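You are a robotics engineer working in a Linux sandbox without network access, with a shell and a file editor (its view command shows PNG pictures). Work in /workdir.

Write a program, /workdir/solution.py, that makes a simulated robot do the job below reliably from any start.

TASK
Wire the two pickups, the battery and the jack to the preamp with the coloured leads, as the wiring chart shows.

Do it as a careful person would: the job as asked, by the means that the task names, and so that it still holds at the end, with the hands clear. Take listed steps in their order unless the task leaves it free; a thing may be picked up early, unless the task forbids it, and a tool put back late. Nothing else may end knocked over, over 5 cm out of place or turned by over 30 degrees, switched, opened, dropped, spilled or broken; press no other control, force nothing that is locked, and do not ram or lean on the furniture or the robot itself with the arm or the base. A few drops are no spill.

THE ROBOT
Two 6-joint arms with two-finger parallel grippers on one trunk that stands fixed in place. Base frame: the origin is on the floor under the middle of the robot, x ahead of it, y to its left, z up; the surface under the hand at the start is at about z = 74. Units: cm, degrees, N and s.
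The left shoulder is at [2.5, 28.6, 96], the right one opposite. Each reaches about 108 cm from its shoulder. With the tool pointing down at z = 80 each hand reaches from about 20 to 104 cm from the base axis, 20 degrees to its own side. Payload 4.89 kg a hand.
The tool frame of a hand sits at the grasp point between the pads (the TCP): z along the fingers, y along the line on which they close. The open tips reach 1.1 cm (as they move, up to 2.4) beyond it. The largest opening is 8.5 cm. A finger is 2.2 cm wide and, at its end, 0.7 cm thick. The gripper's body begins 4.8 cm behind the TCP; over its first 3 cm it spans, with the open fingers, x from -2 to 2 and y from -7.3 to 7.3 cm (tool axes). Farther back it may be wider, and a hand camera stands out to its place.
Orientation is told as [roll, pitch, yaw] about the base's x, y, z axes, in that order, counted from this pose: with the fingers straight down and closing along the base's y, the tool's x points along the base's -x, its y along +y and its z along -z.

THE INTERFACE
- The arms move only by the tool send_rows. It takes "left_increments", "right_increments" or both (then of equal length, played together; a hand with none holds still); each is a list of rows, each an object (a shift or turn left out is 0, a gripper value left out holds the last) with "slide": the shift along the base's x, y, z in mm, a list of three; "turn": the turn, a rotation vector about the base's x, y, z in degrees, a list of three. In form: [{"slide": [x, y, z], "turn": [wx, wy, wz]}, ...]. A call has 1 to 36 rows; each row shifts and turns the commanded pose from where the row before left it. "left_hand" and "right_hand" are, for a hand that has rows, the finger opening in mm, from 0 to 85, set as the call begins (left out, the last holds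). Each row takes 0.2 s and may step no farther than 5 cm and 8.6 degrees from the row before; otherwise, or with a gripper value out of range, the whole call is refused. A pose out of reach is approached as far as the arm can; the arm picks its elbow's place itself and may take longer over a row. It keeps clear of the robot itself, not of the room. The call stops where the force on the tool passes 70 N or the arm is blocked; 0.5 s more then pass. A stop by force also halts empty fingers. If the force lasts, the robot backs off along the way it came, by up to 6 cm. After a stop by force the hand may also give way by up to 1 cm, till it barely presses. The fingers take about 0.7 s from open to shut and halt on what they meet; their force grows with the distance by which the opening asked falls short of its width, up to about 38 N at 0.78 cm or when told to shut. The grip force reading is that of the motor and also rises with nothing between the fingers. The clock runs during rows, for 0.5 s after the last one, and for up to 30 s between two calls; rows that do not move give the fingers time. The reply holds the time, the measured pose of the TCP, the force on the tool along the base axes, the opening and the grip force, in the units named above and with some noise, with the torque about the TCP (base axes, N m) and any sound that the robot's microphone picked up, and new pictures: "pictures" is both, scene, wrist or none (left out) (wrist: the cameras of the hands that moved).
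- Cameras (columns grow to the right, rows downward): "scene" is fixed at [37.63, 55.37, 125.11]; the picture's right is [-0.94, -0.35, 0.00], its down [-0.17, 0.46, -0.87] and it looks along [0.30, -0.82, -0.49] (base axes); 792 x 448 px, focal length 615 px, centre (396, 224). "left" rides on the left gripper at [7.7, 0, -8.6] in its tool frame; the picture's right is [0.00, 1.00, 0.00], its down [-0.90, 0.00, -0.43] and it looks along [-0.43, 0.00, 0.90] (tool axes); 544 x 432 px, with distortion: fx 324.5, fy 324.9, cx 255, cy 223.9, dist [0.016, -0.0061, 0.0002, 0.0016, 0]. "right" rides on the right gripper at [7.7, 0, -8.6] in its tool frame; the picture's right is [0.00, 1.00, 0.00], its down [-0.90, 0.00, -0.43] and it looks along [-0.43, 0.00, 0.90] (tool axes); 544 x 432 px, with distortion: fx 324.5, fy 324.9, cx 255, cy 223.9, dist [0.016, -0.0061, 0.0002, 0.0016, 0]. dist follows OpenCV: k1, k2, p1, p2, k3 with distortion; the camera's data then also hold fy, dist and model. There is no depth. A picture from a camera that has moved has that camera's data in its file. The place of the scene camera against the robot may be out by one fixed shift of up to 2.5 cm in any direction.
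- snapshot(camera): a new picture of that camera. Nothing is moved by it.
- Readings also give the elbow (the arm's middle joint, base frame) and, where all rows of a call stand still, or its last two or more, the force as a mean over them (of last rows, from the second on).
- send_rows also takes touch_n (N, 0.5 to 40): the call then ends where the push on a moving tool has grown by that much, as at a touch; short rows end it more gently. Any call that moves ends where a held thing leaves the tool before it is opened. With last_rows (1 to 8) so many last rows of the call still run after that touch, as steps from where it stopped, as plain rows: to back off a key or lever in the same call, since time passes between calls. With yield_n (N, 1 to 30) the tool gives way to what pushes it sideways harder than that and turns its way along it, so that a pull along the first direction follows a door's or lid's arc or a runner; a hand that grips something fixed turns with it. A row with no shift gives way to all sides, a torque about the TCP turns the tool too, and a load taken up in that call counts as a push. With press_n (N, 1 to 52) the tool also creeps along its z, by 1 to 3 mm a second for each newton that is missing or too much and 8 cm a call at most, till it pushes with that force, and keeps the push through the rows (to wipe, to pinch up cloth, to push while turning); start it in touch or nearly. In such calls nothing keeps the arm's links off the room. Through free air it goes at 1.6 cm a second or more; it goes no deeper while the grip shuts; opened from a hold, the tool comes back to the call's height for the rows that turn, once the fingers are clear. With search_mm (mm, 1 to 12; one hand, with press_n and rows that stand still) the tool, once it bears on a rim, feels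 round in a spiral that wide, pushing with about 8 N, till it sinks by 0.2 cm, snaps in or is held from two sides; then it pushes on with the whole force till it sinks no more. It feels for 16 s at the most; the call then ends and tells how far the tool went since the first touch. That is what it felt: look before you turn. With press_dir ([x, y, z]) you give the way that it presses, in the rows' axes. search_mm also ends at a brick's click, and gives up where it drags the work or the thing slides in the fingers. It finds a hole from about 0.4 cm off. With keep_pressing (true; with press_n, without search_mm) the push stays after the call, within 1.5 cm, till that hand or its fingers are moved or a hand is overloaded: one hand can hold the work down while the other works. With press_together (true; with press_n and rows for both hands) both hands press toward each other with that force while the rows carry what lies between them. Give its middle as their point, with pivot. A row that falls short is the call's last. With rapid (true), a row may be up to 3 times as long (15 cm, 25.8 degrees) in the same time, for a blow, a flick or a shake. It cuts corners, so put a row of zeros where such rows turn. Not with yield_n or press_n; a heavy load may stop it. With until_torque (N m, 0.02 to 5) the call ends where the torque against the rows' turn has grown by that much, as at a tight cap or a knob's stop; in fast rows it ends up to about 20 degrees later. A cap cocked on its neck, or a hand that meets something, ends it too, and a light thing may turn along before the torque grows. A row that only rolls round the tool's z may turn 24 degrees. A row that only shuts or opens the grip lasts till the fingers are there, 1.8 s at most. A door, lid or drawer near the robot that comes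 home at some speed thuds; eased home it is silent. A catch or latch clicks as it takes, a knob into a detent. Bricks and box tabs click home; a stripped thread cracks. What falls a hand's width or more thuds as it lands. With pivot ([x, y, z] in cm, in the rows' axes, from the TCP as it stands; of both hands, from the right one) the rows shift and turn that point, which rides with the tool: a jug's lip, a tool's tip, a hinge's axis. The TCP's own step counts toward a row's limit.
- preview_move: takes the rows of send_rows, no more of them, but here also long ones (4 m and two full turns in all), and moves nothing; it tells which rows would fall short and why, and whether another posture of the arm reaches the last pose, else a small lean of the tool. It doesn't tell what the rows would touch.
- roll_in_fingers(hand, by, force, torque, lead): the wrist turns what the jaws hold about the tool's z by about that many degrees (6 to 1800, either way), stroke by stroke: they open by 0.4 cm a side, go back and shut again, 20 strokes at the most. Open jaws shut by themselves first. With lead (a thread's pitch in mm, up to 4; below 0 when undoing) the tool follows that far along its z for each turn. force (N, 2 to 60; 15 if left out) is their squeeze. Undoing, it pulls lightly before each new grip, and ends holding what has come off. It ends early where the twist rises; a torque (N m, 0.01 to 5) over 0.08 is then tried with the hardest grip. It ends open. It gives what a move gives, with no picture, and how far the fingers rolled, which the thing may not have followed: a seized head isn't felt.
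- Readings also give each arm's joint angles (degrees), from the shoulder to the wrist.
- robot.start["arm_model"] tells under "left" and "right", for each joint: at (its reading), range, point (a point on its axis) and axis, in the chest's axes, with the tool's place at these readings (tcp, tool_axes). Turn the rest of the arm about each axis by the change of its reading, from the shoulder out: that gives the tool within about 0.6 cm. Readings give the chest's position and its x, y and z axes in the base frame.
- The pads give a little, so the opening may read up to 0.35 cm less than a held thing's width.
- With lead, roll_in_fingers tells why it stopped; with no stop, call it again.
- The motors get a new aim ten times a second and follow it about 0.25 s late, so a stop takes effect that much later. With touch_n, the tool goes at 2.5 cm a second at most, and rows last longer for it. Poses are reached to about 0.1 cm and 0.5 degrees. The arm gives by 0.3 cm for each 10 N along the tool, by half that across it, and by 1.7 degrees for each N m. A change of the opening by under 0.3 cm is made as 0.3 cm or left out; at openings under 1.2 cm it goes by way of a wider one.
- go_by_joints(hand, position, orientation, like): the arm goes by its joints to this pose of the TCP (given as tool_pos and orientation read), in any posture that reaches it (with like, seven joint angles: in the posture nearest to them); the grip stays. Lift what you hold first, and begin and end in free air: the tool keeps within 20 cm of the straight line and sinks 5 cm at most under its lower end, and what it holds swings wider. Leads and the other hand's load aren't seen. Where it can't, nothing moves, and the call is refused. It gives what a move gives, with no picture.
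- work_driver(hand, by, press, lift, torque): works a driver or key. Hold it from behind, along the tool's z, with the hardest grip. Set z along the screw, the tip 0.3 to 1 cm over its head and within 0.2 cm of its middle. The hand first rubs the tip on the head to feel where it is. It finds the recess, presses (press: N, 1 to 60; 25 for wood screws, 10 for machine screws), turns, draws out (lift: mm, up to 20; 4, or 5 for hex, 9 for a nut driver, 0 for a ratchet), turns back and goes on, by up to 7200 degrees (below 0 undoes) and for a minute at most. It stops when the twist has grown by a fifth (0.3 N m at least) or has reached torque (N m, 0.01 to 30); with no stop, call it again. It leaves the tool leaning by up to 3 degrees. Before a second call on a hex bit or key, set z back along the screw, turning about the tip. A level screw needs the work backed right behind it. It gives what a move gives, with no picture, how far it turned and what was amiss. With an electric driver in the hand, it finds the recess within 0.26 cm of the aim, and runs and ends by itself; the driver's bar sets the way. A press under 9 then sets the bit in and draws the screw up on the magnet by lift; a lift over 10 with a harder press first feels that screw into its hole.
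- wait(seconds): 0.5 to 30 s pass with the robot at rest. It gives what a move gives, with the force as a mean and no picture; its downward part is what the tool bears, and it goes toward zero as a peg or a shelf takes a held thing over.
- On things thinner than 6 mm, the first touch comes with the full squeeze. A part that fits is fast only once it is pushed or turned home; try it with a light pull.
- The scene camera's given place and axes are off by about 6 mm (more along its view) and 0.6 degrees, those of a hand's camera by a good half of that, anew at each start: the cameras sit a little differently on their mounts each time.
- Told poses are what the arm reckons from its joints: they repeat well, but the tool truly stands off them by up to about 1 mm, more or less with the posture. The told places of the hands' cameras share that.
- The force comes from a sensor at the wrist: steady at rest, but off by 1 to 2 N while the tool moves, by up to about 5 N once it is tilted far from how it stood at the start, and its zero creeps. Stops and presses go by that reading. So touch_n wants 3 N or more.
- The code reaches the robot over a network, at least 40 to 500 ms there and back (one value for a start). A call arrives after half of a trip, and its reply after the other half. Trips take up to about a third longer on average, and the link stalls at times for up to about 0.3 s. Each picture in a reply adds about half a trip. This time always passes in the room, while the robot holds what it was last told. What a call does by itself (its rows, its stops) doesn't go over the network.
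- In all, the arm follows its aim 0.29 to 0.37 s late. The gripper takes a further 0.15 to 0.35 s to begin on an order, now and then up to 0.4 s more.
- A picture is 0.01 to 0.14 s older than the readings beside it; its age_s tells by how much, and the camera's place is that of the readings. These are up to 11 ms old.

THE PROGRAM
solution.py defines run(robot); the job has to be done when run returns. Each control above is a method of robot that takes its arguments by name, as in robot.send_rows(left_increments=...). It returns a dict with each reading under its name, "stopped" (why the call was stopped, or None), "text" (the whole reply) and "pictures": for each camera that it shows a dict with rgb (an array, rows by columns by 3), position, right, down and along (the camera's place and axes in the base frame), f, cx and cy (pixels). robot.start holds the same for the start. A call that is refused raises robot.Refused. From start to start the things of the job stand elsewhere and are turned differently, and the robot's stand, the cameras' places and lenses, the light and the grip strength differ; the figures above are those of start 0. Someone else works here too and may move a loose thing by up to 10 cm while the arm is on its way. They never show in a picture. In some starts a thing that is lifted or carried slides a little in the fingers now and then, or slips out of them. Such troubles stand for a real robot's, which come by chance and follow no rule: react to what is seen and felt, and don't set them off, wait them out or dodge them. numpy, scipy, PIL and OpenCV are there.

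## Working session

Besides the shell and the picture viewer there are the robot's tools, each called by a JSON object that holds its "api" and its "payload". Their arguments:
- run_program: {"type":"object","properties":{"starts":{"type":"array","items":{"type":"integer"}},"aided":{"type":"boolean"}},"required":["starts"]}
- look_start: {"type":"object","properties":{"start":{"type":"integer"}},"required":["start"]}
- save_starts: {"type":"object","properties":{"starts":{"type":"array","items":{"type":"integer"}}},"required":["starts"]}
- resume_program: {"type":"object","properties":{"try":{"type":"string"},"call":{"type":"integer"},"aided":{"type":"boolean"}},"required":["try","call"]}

Start 0 reads:
clock: 0.0
left_tool_pos: [63.96, 13.14, 101.04]
left_orientation: [0.0, 0.0, 0.0]
left_ft_force: [0.0, 0.0, 0.0]
left_wrist_torque: [0.0, 0.0, 0.0]
left_gripper_width: 8.52
left_grip_force: 0.1
left_joint angles: [14.5, 21.4, 0.0, 83.8, 105.2, 90.0, 14.5]
left_elbow: [20.9, 37.39, 135.61]
right_tool_pos: [60.09, -41.09, 100.96]
right_orientation: [0.0, 0.0, 0.1]
right_ft_force: [0.0, 0.0, 0.0]
right_wrist_torque: [0.0, 0.0, 0.0]
right_gripper_width: 8.52
right_grip_force: 0.1
right_joint angles: [-13.4, 7.3, 0.0, 102.0, 109.4, 90.0, -13.4]
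right_elbow: [11.4, -42.61, 138.22]
chest position: [-0.0, -0.01, 96.01]
chest axes: [[1.0, 0.0, 0.0], [0.0, 1.0, 0.0], [0.0, 0.0, 1.0]]
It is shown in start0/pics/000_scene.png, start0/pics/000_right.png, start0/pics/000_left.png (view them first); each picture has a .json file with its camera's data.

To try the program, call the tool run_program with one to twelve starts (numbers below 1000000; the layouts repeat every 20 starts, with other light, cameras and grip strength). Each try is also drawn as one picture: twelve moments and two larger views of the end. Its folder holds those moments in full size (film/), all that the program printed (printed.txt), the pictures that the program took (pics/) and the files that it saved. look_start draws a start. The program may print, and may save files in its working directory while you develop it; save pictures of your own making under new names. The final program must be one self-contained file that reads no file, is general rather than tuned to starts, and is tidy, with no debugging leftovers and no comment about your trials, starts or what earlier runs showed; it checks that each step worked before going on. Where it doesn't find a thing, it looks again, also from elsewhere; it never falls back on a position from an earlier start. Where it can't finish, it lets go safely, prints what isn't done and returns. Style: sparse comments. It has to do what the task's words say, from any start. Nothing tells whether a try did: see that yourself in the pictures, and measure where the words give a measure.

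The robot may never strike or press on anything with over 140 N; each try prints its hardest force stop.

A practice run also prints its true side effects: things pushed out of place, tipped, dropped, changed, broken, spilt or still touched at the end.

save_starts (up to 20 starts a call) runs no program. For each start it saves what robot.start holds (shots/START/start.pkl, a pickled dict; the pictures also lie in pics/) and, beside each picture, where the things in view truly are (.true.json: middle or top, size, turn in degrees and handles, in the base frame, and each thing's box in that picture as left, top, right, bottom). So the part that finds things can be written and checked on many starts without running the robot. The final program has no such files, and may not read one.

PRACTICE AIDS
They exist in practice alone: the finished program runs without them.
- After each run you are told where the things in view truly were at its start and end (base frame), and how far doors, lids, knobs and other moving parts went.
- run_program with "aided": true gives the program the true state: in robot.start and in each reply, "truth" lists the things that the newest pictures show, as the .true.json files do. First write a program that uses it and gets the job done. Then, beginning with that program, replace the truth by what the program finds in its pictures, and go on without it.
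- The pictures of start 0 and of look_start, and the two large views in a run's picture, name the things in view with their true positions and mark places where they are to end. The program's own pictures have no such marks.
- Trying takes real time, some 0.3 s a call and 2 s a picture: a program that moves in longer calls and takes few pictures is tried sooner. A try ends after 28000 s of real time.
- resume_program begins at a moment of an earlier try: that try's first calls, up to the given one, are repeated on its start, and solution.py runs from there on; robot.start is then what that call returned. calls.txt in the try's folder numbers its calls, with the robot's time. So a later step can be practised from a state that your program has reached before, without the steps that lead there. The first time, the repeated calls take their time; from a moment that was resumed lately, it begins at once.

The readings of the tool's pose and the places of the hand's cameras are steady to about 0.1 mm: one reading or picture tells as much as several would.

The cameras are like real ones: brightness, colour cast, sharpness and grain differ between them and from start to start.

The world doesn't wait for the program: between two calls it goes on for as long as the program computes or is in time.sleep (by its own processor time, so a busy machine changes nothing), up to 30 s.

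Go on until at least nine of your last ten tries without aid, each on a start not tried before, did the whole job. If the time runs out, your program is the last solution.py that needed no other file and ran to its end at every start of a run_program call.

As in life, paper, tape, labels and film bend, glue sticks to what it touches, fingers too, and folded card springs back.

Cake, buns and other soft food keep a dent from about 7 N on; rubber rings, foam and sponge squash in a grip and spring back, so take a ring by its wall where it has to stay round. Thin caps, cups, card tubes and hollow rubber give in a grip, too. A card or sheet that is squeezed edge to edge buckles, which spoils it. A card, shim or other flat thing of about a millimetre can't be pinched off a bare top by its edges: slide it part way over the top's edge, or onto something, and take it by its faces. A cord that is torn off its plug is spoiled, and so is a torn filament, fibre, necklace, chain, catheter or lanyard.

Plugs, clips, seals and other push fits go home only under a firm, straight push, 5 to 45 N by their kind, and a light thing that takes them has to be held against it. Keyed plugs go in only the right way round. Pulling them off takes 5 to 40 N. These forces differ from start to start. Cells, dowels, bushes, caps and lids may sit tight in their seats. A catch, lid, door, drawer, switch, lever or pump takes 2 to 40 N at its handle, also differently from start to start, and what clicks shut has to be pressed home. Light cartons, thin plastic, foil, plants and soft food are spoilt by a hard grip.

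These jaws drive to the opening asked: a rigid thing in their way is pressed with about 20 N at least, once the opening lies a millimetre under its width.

```bash
cd /workdir; ls -laR . | head -50; nproc; free -g; python3 -c "import cv2, numpy, scipy; print(cv2.__version__, numpy.__version__, scipy.__version__)"
```

```text
.:
total 16
drwxr-xr-x  4 agent agent 4096 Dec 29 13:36 .
drwxr-xr-x 22 root  root  4096 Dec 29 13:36 ..
drwxr-xr-x  2 agent agent 4096 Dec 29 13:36 pics
drwxr-xr-x  3 agent agent 4096 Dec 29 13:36 start0

./pics:
total 8
drwxr-xr-x 2 agent agent 4096 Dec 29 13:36 .
drwxr-xr-x 4 agent agent 4096 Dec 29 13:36 ..

./start0:
total 12
drwxr-xr-x 3 agent agent 4096 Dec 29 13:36 .
drwxr-xr-x 4 agent agent 4096 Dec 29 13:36 ..
drwxr-xr-x 2 agent agent 4096 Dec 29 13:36 pics

./start0/pics:
total 1124
drwxr-xr-x 2 agent agent   4096 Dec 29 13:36 .
drwxr-xr-x 3 agent agent   4096 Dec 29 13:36 ..
-rw-r--r-- 1 agent agent    269 Jan  1  1970 000_left.json
-rw-r--r-- 1 agent agent 309168 Jan  1  1970 000_left.png
-rw-r--r-- 1 agent agent    270 Jan  1  1970 000_right.json
-rw-r--r-- 1 agent agent 295896 Jan  1  1970 000_right.png
-rw-r--r-- 1 agent agent    197 Jan  1  1970 000_scene.json
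-rw-r--r-- 1 agent agent 517900 Jan  1  1970 000_scene.png
2
               total        used        free      shared  buff/cache   available
Mem:               3           0           3           0           0           3
Swap:              0           0           0
4.12.0 2.3.5 1.16.1
```

View /workdir/start0/pics/000_scene.png

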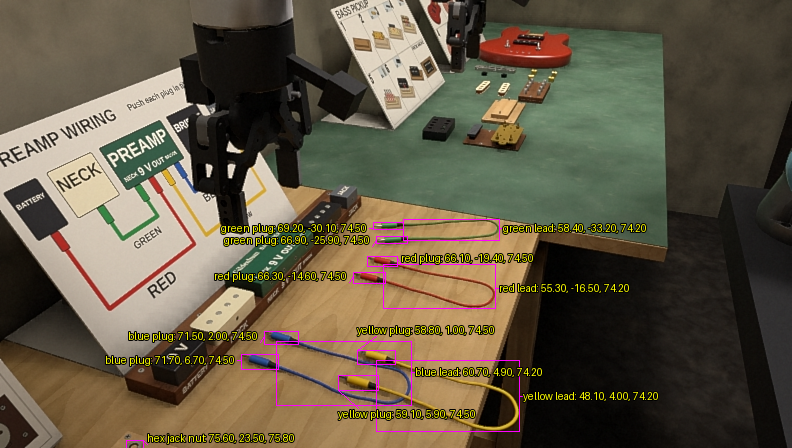

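View /workdir/start0/pics/000_right.png

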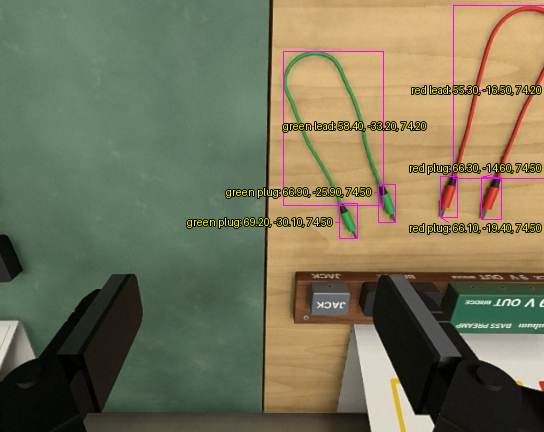

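View /workdir/start0/pics/000_left.png

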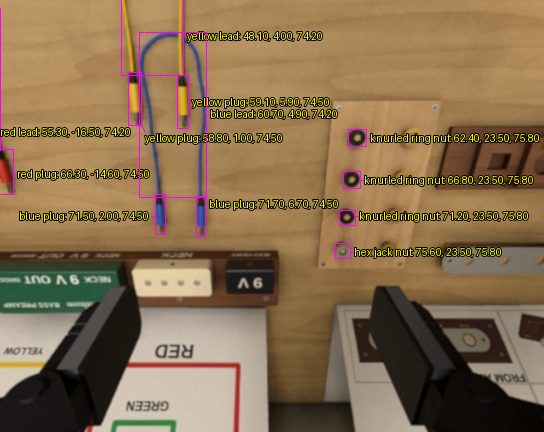

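{"api": "save_starts", "payload": {"starts": [0,1,2,3,4,5,6,7,8,9,10,11,12,13,14,15,16,17,18,19]}}

```text
shots/0: start.pkl, pics/000_scene.true.json, pics/000_right.true.json, pics/000_left.true.json
shots/1: start.pkl, pics/000_scene.true.json, pics/000_right.true.json, pics/000_left.true.json
shots/2: start.pkl, pics/000_scene.true.json, pics/000_right.true.json, pics/000_left.true.json
shots/3: start.pkl, pics/000_scene.true.json, pics/000_right.true.json, pics/000_left.true.json
shots/4: start.pkl, pics/000_scene.true.json, pics/000_right.true.json, pics/000_left.true.json
shots/5: start.pkl, pics/000_scene.true.json, pics/000_right.true.json, pics/000_left.true.json
shots/6: start.pkl, pics/000_scene.true.json, pics/000_right.true.json, pics/000_left.true.json
shots/7: start.pkl, pics/000_scene.true.json, pics/000_right.true.json, pics/000_left.true.json
shots/8: start.pkl, pics/000_scene.true.json, pics/000_right.true.json, pics/000_left.true.json
shots/9: start.pkl, pics/000_scene.true.json, pics/000_right.true.json, pics/000_left.true.json
shots/10: start.pkl, pics/000_scene.true.json, pics/000_right.true.json, pics/000_left.true.json
shots/11: start.pkl, pics/000_scene.true.json, pics/000_right.true.json, pics/000_left.true.json
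shots/12: start.pkl, pics/000_scene.true.json, pics/000_right.true.json, pics/000_left.true.json
shots/13: start.pkl, pics/000_scene.true.json, pics/000_right.true.json, pics/000_left.true.json
shots/14: start.pkl, pics/000_scene.true.json, pics/000_right.true.json, pics/000_left.true.json
shots/15: start.pkl, pics/000_scene.true.json, pics/000_right.true.json, pics/000_left.true.json
shots/16: start.pkl, pics/000_scene.true.json, pics/000_right.true.json, pics/000_left.true.json
shots/17: start.pkl, pics/000_scene.true.json, pics/000_right.true.json, pics/000_left.true.json
shots/18: start.pkl, pics/000_scene.true.json, pics/000_right.true.json, pics/000_left.true.json
shots/19: start.pkl, pics/000_scene.true.json, pics/000_right.true.json, pics/000_left.true.json
```

```bash
cd /workdir; cat start0/pics/*.json; ls -R shots | head -40
```

```text
{"position": [56.3, 13.09, 109.72], "right": [-0.0008, 1.0, 0.0006], "down": [0.9028, 0.0006, 0.4301], "along": [0.4301, 0.0009, -0.9028], "f": 324.5, "cx": 255.0, "cy": 223.9, "fy": 324.9, "dist": [0.016, -0.0061, 0.0002, 0.0016, 0], "model": "radial", "age_s": 0.025}{"position": [52.46, -41.06, 109.5], "right": [-0.0019, 1.0, 0.0001], "down": [0.9024, 0.0016, 0.4309], "along": [0.4309, 0.0009, -0.9024], "f": 324.5, "cx": 255.0, "cy": 223.9, "fy": 324.9, "dist": [0.016, -0.0061, 0.0002, 0.0016, 0], "model": "radial", "age_s": 0.028}{"position": [37.63, 55.37, 125.11], "right": [-0.9376, -0.3476, 0.0], "down": [-0.1693, 0.4567, -0.8733], "along": [0.3036, -0.8189, -0.4871], "f": 615.4, "cx": 396.0, "cy": 224.0, "age_s": 0.071}shots:
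0
1
10
11
12
13
14
15
16
17
18
19
2
3
4
5
6
7
8
9

shots/0:
pics
start.pkl

shots/0/pics:
000_left.json
000_left.png
000_left.true.json
000_right.json
000_right.png
000_right.true.json
000_scene.json
000_scene.png
000_scene.true.json

shots/1:
pics
start.pkl
```

```bash
cd /workdir; cat shots/0/pics/*.true.json; python3 -c "
import pickle
s=pickle.load(open('shots/0/start.pkl','rb'))
for k,v in s.items():
    if k=='pictures':
        for c,p in v.items(): print(c,{a:(b if a!='rgb' else b.shape) for a,b in p.items()})
    else: print(k,repr(v))
"
```

```text
{"time_s": 0.0, "things": [{"name": "green lead", "centre": [58.4, -33.2, 74.2], "corners": [[51.7, -34.6, 74.2], [53.4, -38.2, 74.2], [67.2, -31.2, 74.5], [64.9, -27.0, 74.5]], "top_z": 74.5}, {"name": "green plug", "centre": [66.9, -25.9, 74.5], "size": [1.0, 1.0, 5.0], "yaw": -62.0, "tilt": 90, "foot_top_z": [74.0, 75.0]}, {"name": "green plug", "centre": [69.2, -30.1, 74.5], "size": [1.0, 1.0, 5.0], "yaw": -62.0, "tilt": 90, "foot_top_z": [74.0, 75.0]}, {"name": "red lead", "centre": [55.3, -16.5, 74.2], "corners": [[48.8, -18.5, 74.2], [63.8, -19.3, 74.5], [64.0, -14.5, 74.5], [49.0, -14.0, 74.2]], "top_z": 74.5, "box": [-33, 8, 0, 150]}, {"name": "red plug", "centre": [66.3, -14.6, 74.5], "size": [1.0, 1.0, 5.0], "yaw": -93.0, "tilt": 90, "foot_top_z": [74.0, 75.0], "box": [-5, 149, 13, 194]}, {"name": "red plug", "centre": [66.1, -19.4, 74.5], "size": [1.0, 1.0, 5.0], "yaw": -93.0, "tilt": 90, "foot_top_z": [74.0, 75.0]}, {"name": "yellow lead", "centre": [48.1, 4.0, 74.2], "corners": [[41.9, 1.8, 74.0], [56.5, 1.2, 74.5], [56.8, 6.0, 74.6], [42.0, 6.4, 74.0]], "top_z": 74.6, "box": [121, -7, 183, 75]}, {"name": "yellow plug", "centre": [59.1, 5.9, 74.5], "size": [1.0, 1.0, 5.0], "yaw": -93.0, "tilt": 88, "foot_top_z":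 [73.9, 75.1], "box": [177, 75, 188, 128]}, {"name": "yellow plug", "centre": [58.8, 1.0, 74.5], "size": [1.0, 1.0, 5.0], "yaw": -93.0, "tilt": 90, "foot_top_z": [74.0, 75.0], "box": [128, 72, 141, 125]}, {"name": "blue lead", "centre": [60.7, 4.9, 74.2], "corners": [[53.8, 6.9, 74.2], [54.1, 2.8, 74.2], [69.2, 2.1, 74.5], [69.4, 6.9, 74.5]], "top_z": 74.5, "box": [139, 32, 206, 197]}, {"name": "blue plug", "centre": [71.7, 6.7, 74.5], "size": [1.0, 1.0, 5.0], "yaw": -93.0, "tilt": 90, "foot_top_z": [74.0, 75.0], "box": [196, 196, 205, 236]}, {"name": "blue plug", "centre": [71.5, 2.0, 74.5], "size": [1.0, 1.0, 5.0], "yaw": -93.0, "tilt": 90, "foot_top_z": [74.0, 75.0], "box": [155, 194, 165, 234]}, {"name": "knurled ring nut", "centre": [62.4, 23.5, 75.8], "size": [1.7, 1.7, 0.4], "yaw": 90.0, "tilt": 0, "foot_top_z": [75.6, 76.0], "box": [348, 129, 366, 146]}, {"name": "knurled ring nut", "centre": [66.8, 23.5, 75.8], "size": [1.7, 1.7, 0.4], "yaw": 90.0, "tilt": 0, "foot_top_z": [75.6, 76.0], "box": [343, 171, 360, 188]}, {"name": "knurled ring nut", "centre": [71.2, 23.5, 75.8], "size": [1.7, 1.7, 0.4], "yaw": 90.0, "tilt": 0, "foot_top_z": [75.6, 76.0], "box": [339, 210, 355, 225]}, {"name": "hex jack nut", "centre": [75.6, 23.5, 75.8], "size": [1.5, 1.7, 0.4], "yaw": 90.0, "tilt": 0, "foot_top_z": [75.6, 76.0], "box": [335, 243, 350, 258]}]}{"time_s": 0.0, "things": [{"name": "green lead", "centre": [58.4, -33.2, 74.2], "corners": [[51.7, -34.6, 74.2], [53.4, -38.2, 74.2], [67.2, -31.2, 74.5], [64.9, -27.0, 74.5]], "top_z": 74.5, "box": [283, 51, 383, 205]}, {"name": "green plug", "centre": [66.9, -25.9, 74.5], "size": [1.0, 1.0, 5.0], "yaw": -62.0, "tilt": 90, "foot_top_z": [74.0, 75.0], "box": [378, 184, 395, 222]}, {"name": "green plug", "centre": [69.2, -30.1,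 74.5], "size": [1.0, 1.0, 5.0], "yaw": -62.0, "tilt": 90, "foot_top_z": [74.0, 75.0], "box": [339, 203, 357, 238]}, {"name": "red lead", "centre": [55.3, -16.5, 74.2], "corners": [[48.8, -18.5, 74.2], [63.8, -19.3, 74.5], [64.0, -14.5, 74.5], [49.0, -14.0, 74.2]], "top_z": 74.5, "box": [453, 5, 546, 178]}, {"name": "red plug", "centre": [66.3, -14.6, 74.5], "size": [1.0, 1.0, 5.0], "yaw": -93.0, "tilt": 90, "foot_top_z": [74.0, 75.0], "box": [481, 177, 501, 219]}, {"name": "red plug", "centre": [66.1, -19.4, 74.5], "size": [1.0, 1.0, 5.0], "yaw": -93.0, "tilt": 90, "foot_top_z": [74.0, 75.0], "box": [440, 176, 457, 217]}, {"name": "yellow lead", "centre": [48.1, 4.0, 74.2], "corners": [[41.9, 1.8, 74.0], [56.5, 1.2, 74.5], [56.8, 6.0, 74.6], [42.0, 6.4, 74.0]], "top_z": 74.6}, {"name": "yellow plug", "centre": [59.1, 5.9, 74.5], "size": [1.0, 1.0, 5.0], "yaw": -93.0, "tilt": 88, "foot_top_z": [73.9, 75.1]}, {"name": "yellow plug", "centre": [58.8, 1.0, 74.5], "size": [1.0, 1.0, 5.0], "yaw": -93.0, "tilt": 90, "foot_top_z": [74.0, 75.0]}, {"name": "blue lead", "centre": [60.7, 4.9, 74.2], "corners": [[53.8, 6.9, 74.2], [54.1, 2.8, 74.2], [69.2, 2.1, 74.5], [69.4, 6.9, 74.5]], "top_z": 74.5}, {"name": "blue plug", "centre": [71.7, 6.7, 74.5], "size": [1.0, 1.0, 5.0], "yaw": -93.0, "tilt": 90, "foot_top_z": [74.0, 75.0]}, {"name": "blue plug", "centre": [71.5, 2.0, 74.5], "size": [1.0, 1.0, 5.0], "yaw": -93.0, "tilt": 90, "foot_top_z": [74.0, 75.0]}, {"name": "knurled ring nut", "centre": [62.4, 23.5, 75.8], "size": [1.7, 1.7, 0.4], "yaw": 90.0, "tilt": 0, "foot_top_z": [75.6, 76.0]}, {"name": "knurled ring nut", "centre": [66.8, 23.5, 75.8], "size": [1.7, 1.7, 0.4], "yaw": 90.0, "tilt": 0, "foot_top_z": [75.6, 76.0]}, {"name": "knurled ring nut", "centre": [71.2, 23.5, 75.8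], "size": [1.7, 1.7, 0.4], "yaw": 90.0, "tilt": 0, "foot_top_z": [75.6, 76.0]}, {"name": "hex jack nut", "centre": [75.6, 23.5, 75.8], "size": [1.5, 1.7, 0.4], "yaw": 90.0, "tilt": 0, "foot_top_z": [75.6, 76.0]}]}{"time_s": 0.0, "things": [{"name": "green lead", "centre": [58.4, -33.2, 74.2], "corners": [[51.7, -34.6, 74.2], [53.4, -38.2, 74.2], [67.2, -31.2, 74.5], [64.9, -27.0, 74.5]], "top_z": 74.5, "box": [403, 219, 499, 240]}, {"name": "green plug", "centre": [66.9, -25.9, 74.5], "size": [1.0, 1.0, 5.0], "yaw": -62.0, "tilt": 90, "foot_top_z": [74.0, 75.0], "box": [376, 236, 407, 243]}, {"name": "green plug", "centre": [69.2, -30.1, 74.5], "size": [1.0, 1.0, 5.0], "yaw": -62.0, "tilt": 90, "foot_top_z": [74.0, 75.0], "box": [373, 222, 403, 229]}, {"name": "red lead", "centre": [55.3, -16.5, 74.2], "corners": [[48.8, -18.5, 74.2], [63.8, -19.3, 74.5], [64.0, -14.5, 74.5], [49.0, -14.0, 74.2]], "top_z": 74.5, "box": [383, 264, 495, 308]}, {"name": "red plug", "centre": [66.3, -14.6, 74.5], "size": [1.0, 1.0, 5.0], "yaw": -93.0, "tilt": 90, "foot_top_z": [74.0, 75.0], "box": [353, 272, 385, 283]}, {"name": "red plug", "centre": [66.1, -19.4, 74.5], "size": [1.0, 1.0, 5.0], "yaw": -93.0, "tilt": 90, "foot_top_z": [74.0, 75.0], "box": [367, 256, 397, 266]}, {"name": "yellow lead", "centre": [48.1, 4.0, 74.2], "corners": [[41.9, 1.8, 74.0], [56.5, 1.2, 74.5], [56.8, 6.0, 74.6], [42.0, 6.4, 74.0]], "top_z": 74.6, "box": [376, 360, 519, 431]}, {"name": "yellow plug", "centre": [59.1, 5.9, 74.5], "size": [1.0, 1.0, 5.0], "yaw": -93.0, "tilt": 88, "foot_top_z": [73.9, 75.1], "box": [338, 375, 378, 390]}, {"name": "yellow plug", "centre": [58.8, 1.0, 74.5], "size": [1.0, 1.0, 5.0], "yaw": -93.0, "tilt": 90, "foot_top_z": [74.0, 75.0], "box": [357, 350, 395, 364]}, {"name": "blue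 lead", "centre": [60.7, 4.9, 74.2], "corners": [[53.8, 6.9, 74.2], [54.1, 2.8, 74.2], [69.2, 2.1, 74.5], [69.4, 6.9, 74.5]], "top_z": 74.5, "box": [276, 341, 411, 405]}, {"name": "blue plug", "centre": [71.7, 6.7, 74.5], "size": [1.0, 1.0, 5.0], "yaw": -93.0, "tilt": 90, "foot_top_z": [74.0, 75.0], "box": [241, 354, 278, 369]}, {"name": "blue plug", "centre": [71.5, 2.0, 74.5], "size": [1.0, 1.0, 5.0], "yaw": -93.0, "tilt": 90, "foot_top_z": [74.0, 75.0], "box": [264, 331, 298, 344]}, {"name": "knurled ring nut", "centre": [62.4, 23.5, 75.8], "size": [1.7, 1.7, 0.4], "yaw": 90.0, "tilt": 0, "foot_top_z": [75.6, 76.0]}, {"name": "knurled ring nut", "centre": [66.8, 23.5, 75.8], "size": [1.7, 1.7, 0.4], "yaw": 90.0, "tilt": 0, "foot_top_z": [75.6, 76.0]}, {"name": "knurled ring nut", "centre": [71.2, 23.5, 75.8], "size": [1.7, 1.7, 0.4], "yaw": 90.0, "tilt": 0, "foot_top_z": [75.6, 76.0]}, {"name": "hex jack nut", "centre": [75.6, 23.5, 75.8], "size": [1.5, 1.7, 0.4], "yaw": 90.0, "tilt": 0, "foot_top_z": [75.6, 76.0], "box": [126, 440, 143, 448]}]}stopped None
text 'clock: 0.0\nleft_tool_pos: [63.96, 13.14, 101.04]\nleft_orientation: [0.0, 0.0, 0.0]\nleft_ft_force: [0.0, 0.0, 0.0]\nleft_wrist_torque: [0.0, 0.0, 0.0]\nleft_gripper_width: 8.52\nleft_grip_force: 0.1\nleft_joint angles: [14.5, 21.4, 0.0, 83.8, 105.2, 90.0, 14.5]\nleft_elbow: [20.9, 37.39, 135.61]\nright_tool_pos: [60.09, -41.09, 100.96]\nright_orientation: [0.0, 0.0, 0.1]\nright_ft_force: [0.0, 0.0, 0.0]\nright_wrist_torque: [0.0, 0.0, 0.0]\nright_gripper_width: 8.52\nright_grip_force: 0.1\nright_joint angles: [-13.4, 7.3, 0.0, 102.0, 109.4, 90.0, -13.4]\nright_elbow: [11.4, -42.61, 138.22]\nchest position: [-0.0, -0.01, 96.01]\nchest axes: [[1.0, 0.0, 0.0], [0.0, 1.0, 0.0], [0.0, 0.0, 1.0]]'
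clock 0.0
left_tool_pos [63.96, 13.14, 101.04]
left_orientation [0.0, 0.0, 0.0]
left_ft_force [0.0, 0.0, 0.0]
left_wrist_torque [0.0, 0.0, 0.0]
left_gripper_width 8.52
left_grip_force 0.1
left_joint angles [14.5, 21.4, 0.0, 83.8, 105.2, 90.0, 14.5]
left_elbow [20.9, 37.39, 135.61]
right_tool_pos [60.09, -41.09, 100.96]
right_orientation [0.0, 0.0, 0.1]
right_ft_force [0.0, 0.0, 0.0]
right_wrist_torque [0.0, 0.0, 0.0]
right_gripper_width 8.52
right_grip_force 0.1
right_joint angles [-13.4, 7.3, 0.0, 102.0, 109.4, 90.0, -13.4]
right_elbow [11.4, -42.61, 138.22]
chest position [-0.0, -0.01, 96.01]
chest axes [[1.0, 0.0, 0.0], [0.0, 1.0, 0.0], [0.0, 0.0, 1.0]]
scene {'position': array([ 37.63,  55.37, 125.11]), 'right': array([-0.9376, -0.3476,  0.    ]), 'down': array([-0.1693,  0.4567, -0.8733]), 'along': array([ 0.3036, -0.8189, -0.4871]), 'f': 615.4, 'cx': 396.0, 'cy': 224.0, 'age_s': 0.071, 'rgb': (448, 792, 3)}
right {'position': array([ 52.46, -41.06, 109.5 ]), 'right': array([-1.9e-03,  1.0e+00,  1.0e-04]), 'down': array([0.9024, 0.0016, 0.4309]), 'along': array([ 4.309e-01,  9.000e-04, -9.024e-01]), 'f': 324.5, 'cx': 255.0, 'cy': 223.9, 'fy': 324.9, 'dist': array([ 0.016 , -0.0061,  0.0002,  0.0016,  0.    ]), 'model': 'radial', 'age_s': 0.028, 'rgb': (432, 544, 3)}
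left {'position': array([ 56.3 ,  13.09, 109.72]), 'right': array([-8.e-04,  1.e+00,  6.e-04]), 'down': array([9.028e-01, 6.000e-04, 4.301e-01]), 'along': array([ 4.301e-01,  9.000e-04, -9.028e-01]), 'f': 324.5, 'cx': 255.0, 'cy': 223.9, 'fy': 324.9, 'dist': array([ 0.016 , -0.0061,  0.0002,  0.0016,  0.    ]), 'model': 'radial', 'age_s': 0.025, 'rgb': (432, 544, 3)}
arm_model {'left': {'at': [14.52, 21.44, 0.0, 83.81, 105.23, 90.0, 14.52], 'range': [[-170.0, 170.0], [-95.0, 112.0], [0.0, 0.0], [2.0, 164.0], [-66.0, 273.0], [-170.0, 170.0], [-175.0, 175.0]], 'point': [[6.0, 42.0, 0.0], [2.54, 28.64, 0.0], [2.54, 28.64, 0.0], [20.87, 37.43, 39.56], [57.48, 27.94, 29.25], [54.29, 15.65, 29.25], [63.97, 13.14, 19.24]], 'axis': [[0.0, 0.0, -1.0], [0.2507, 0.9681, 0.0], [0.0, 0.0, 0.0], [0.2507, 0.9681, 0.0], [-0.2507, -0.9681, 0.0], [0.9681, -0.2507, -0.0003], [0.0003, -0.0001, 1.0]], 'slides': [False, False, False, False, False, False, False], 'tcp': [63.96, 13.14, 5.04], 'tool_axes': [[-1.0, 0.0, 0.0003], [0.0, 1.0, 0.0001], [-0.0003, 0.0001, -1.0]]}, 'right': {'at': [-13.38, 7.34, 0.0, 102.04, 109.43, 90.01, -13.44], 'range': [[-170.0, 170.0], [-95.0, 112.0], [0.0, 0.0], [2.0, 164.0], [-66.0, 273.0], [-170.0, 170.0], [-175.0, 175.0]], 'point': [[6.0, -42.0, 0.0], [9.19, -28.57, 0.0], [9.19, -28.57, 0.0], [11.44, -42.58, 42.15], [47.42, -51.13, 29.14], [50.36, -38.78, 29.14], [60.09, -41.09, 19.15]], 'axis': [[0.0, 0.0, 1.0], [0.2314, 0.9729, 0.0], [0.0, 0.0, 0.0], [0.2314, 0.9729, 0.0], [-0.2314, -0.9729, 0.0], [-0.9729, 0.2314, -0.0008], [0.0008, -0.0004, -1.0]], 'slides': [False, False, False, False, False, False, False], 'tcp': [60.1, -41.1, 4.95], 'tool_axes': [[-1.0, -0.0011, -0.0008], [-0.0011, 1.0, -0.0004], [0.0008, -0.0004, -1.0]]}}
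```

```bash
cd /workdir; mkdir -p tmp; python3 -c "
import cv2, numpy as np
for g in range(0,20,4):
    rows=[]
    for s in range(g,g+4):
        ims=[cv2.imread(f'shots/{s}/pics/000_{c}.png') for c in ['scene','right','left']]
        ims=[cv2.resize(i,(int(i.shape[1]*432/i.shape[0]),432)) for i in ims]
        r=np.hstack(ims)
        cv2.putText(r,str(s),(5,25),0,1,(0,0,255),2)
        rows.append(r)
    w=max(r.shape[1] for r in rows)
    rows=[np.pad(r,((0,0),(0,w-r.shape[1]),(0,0))) for r in rows]
    cv2.imwrite(f'tmp/g{g}.png',np.vstack(rows))
"
```

```text
(no output)
```

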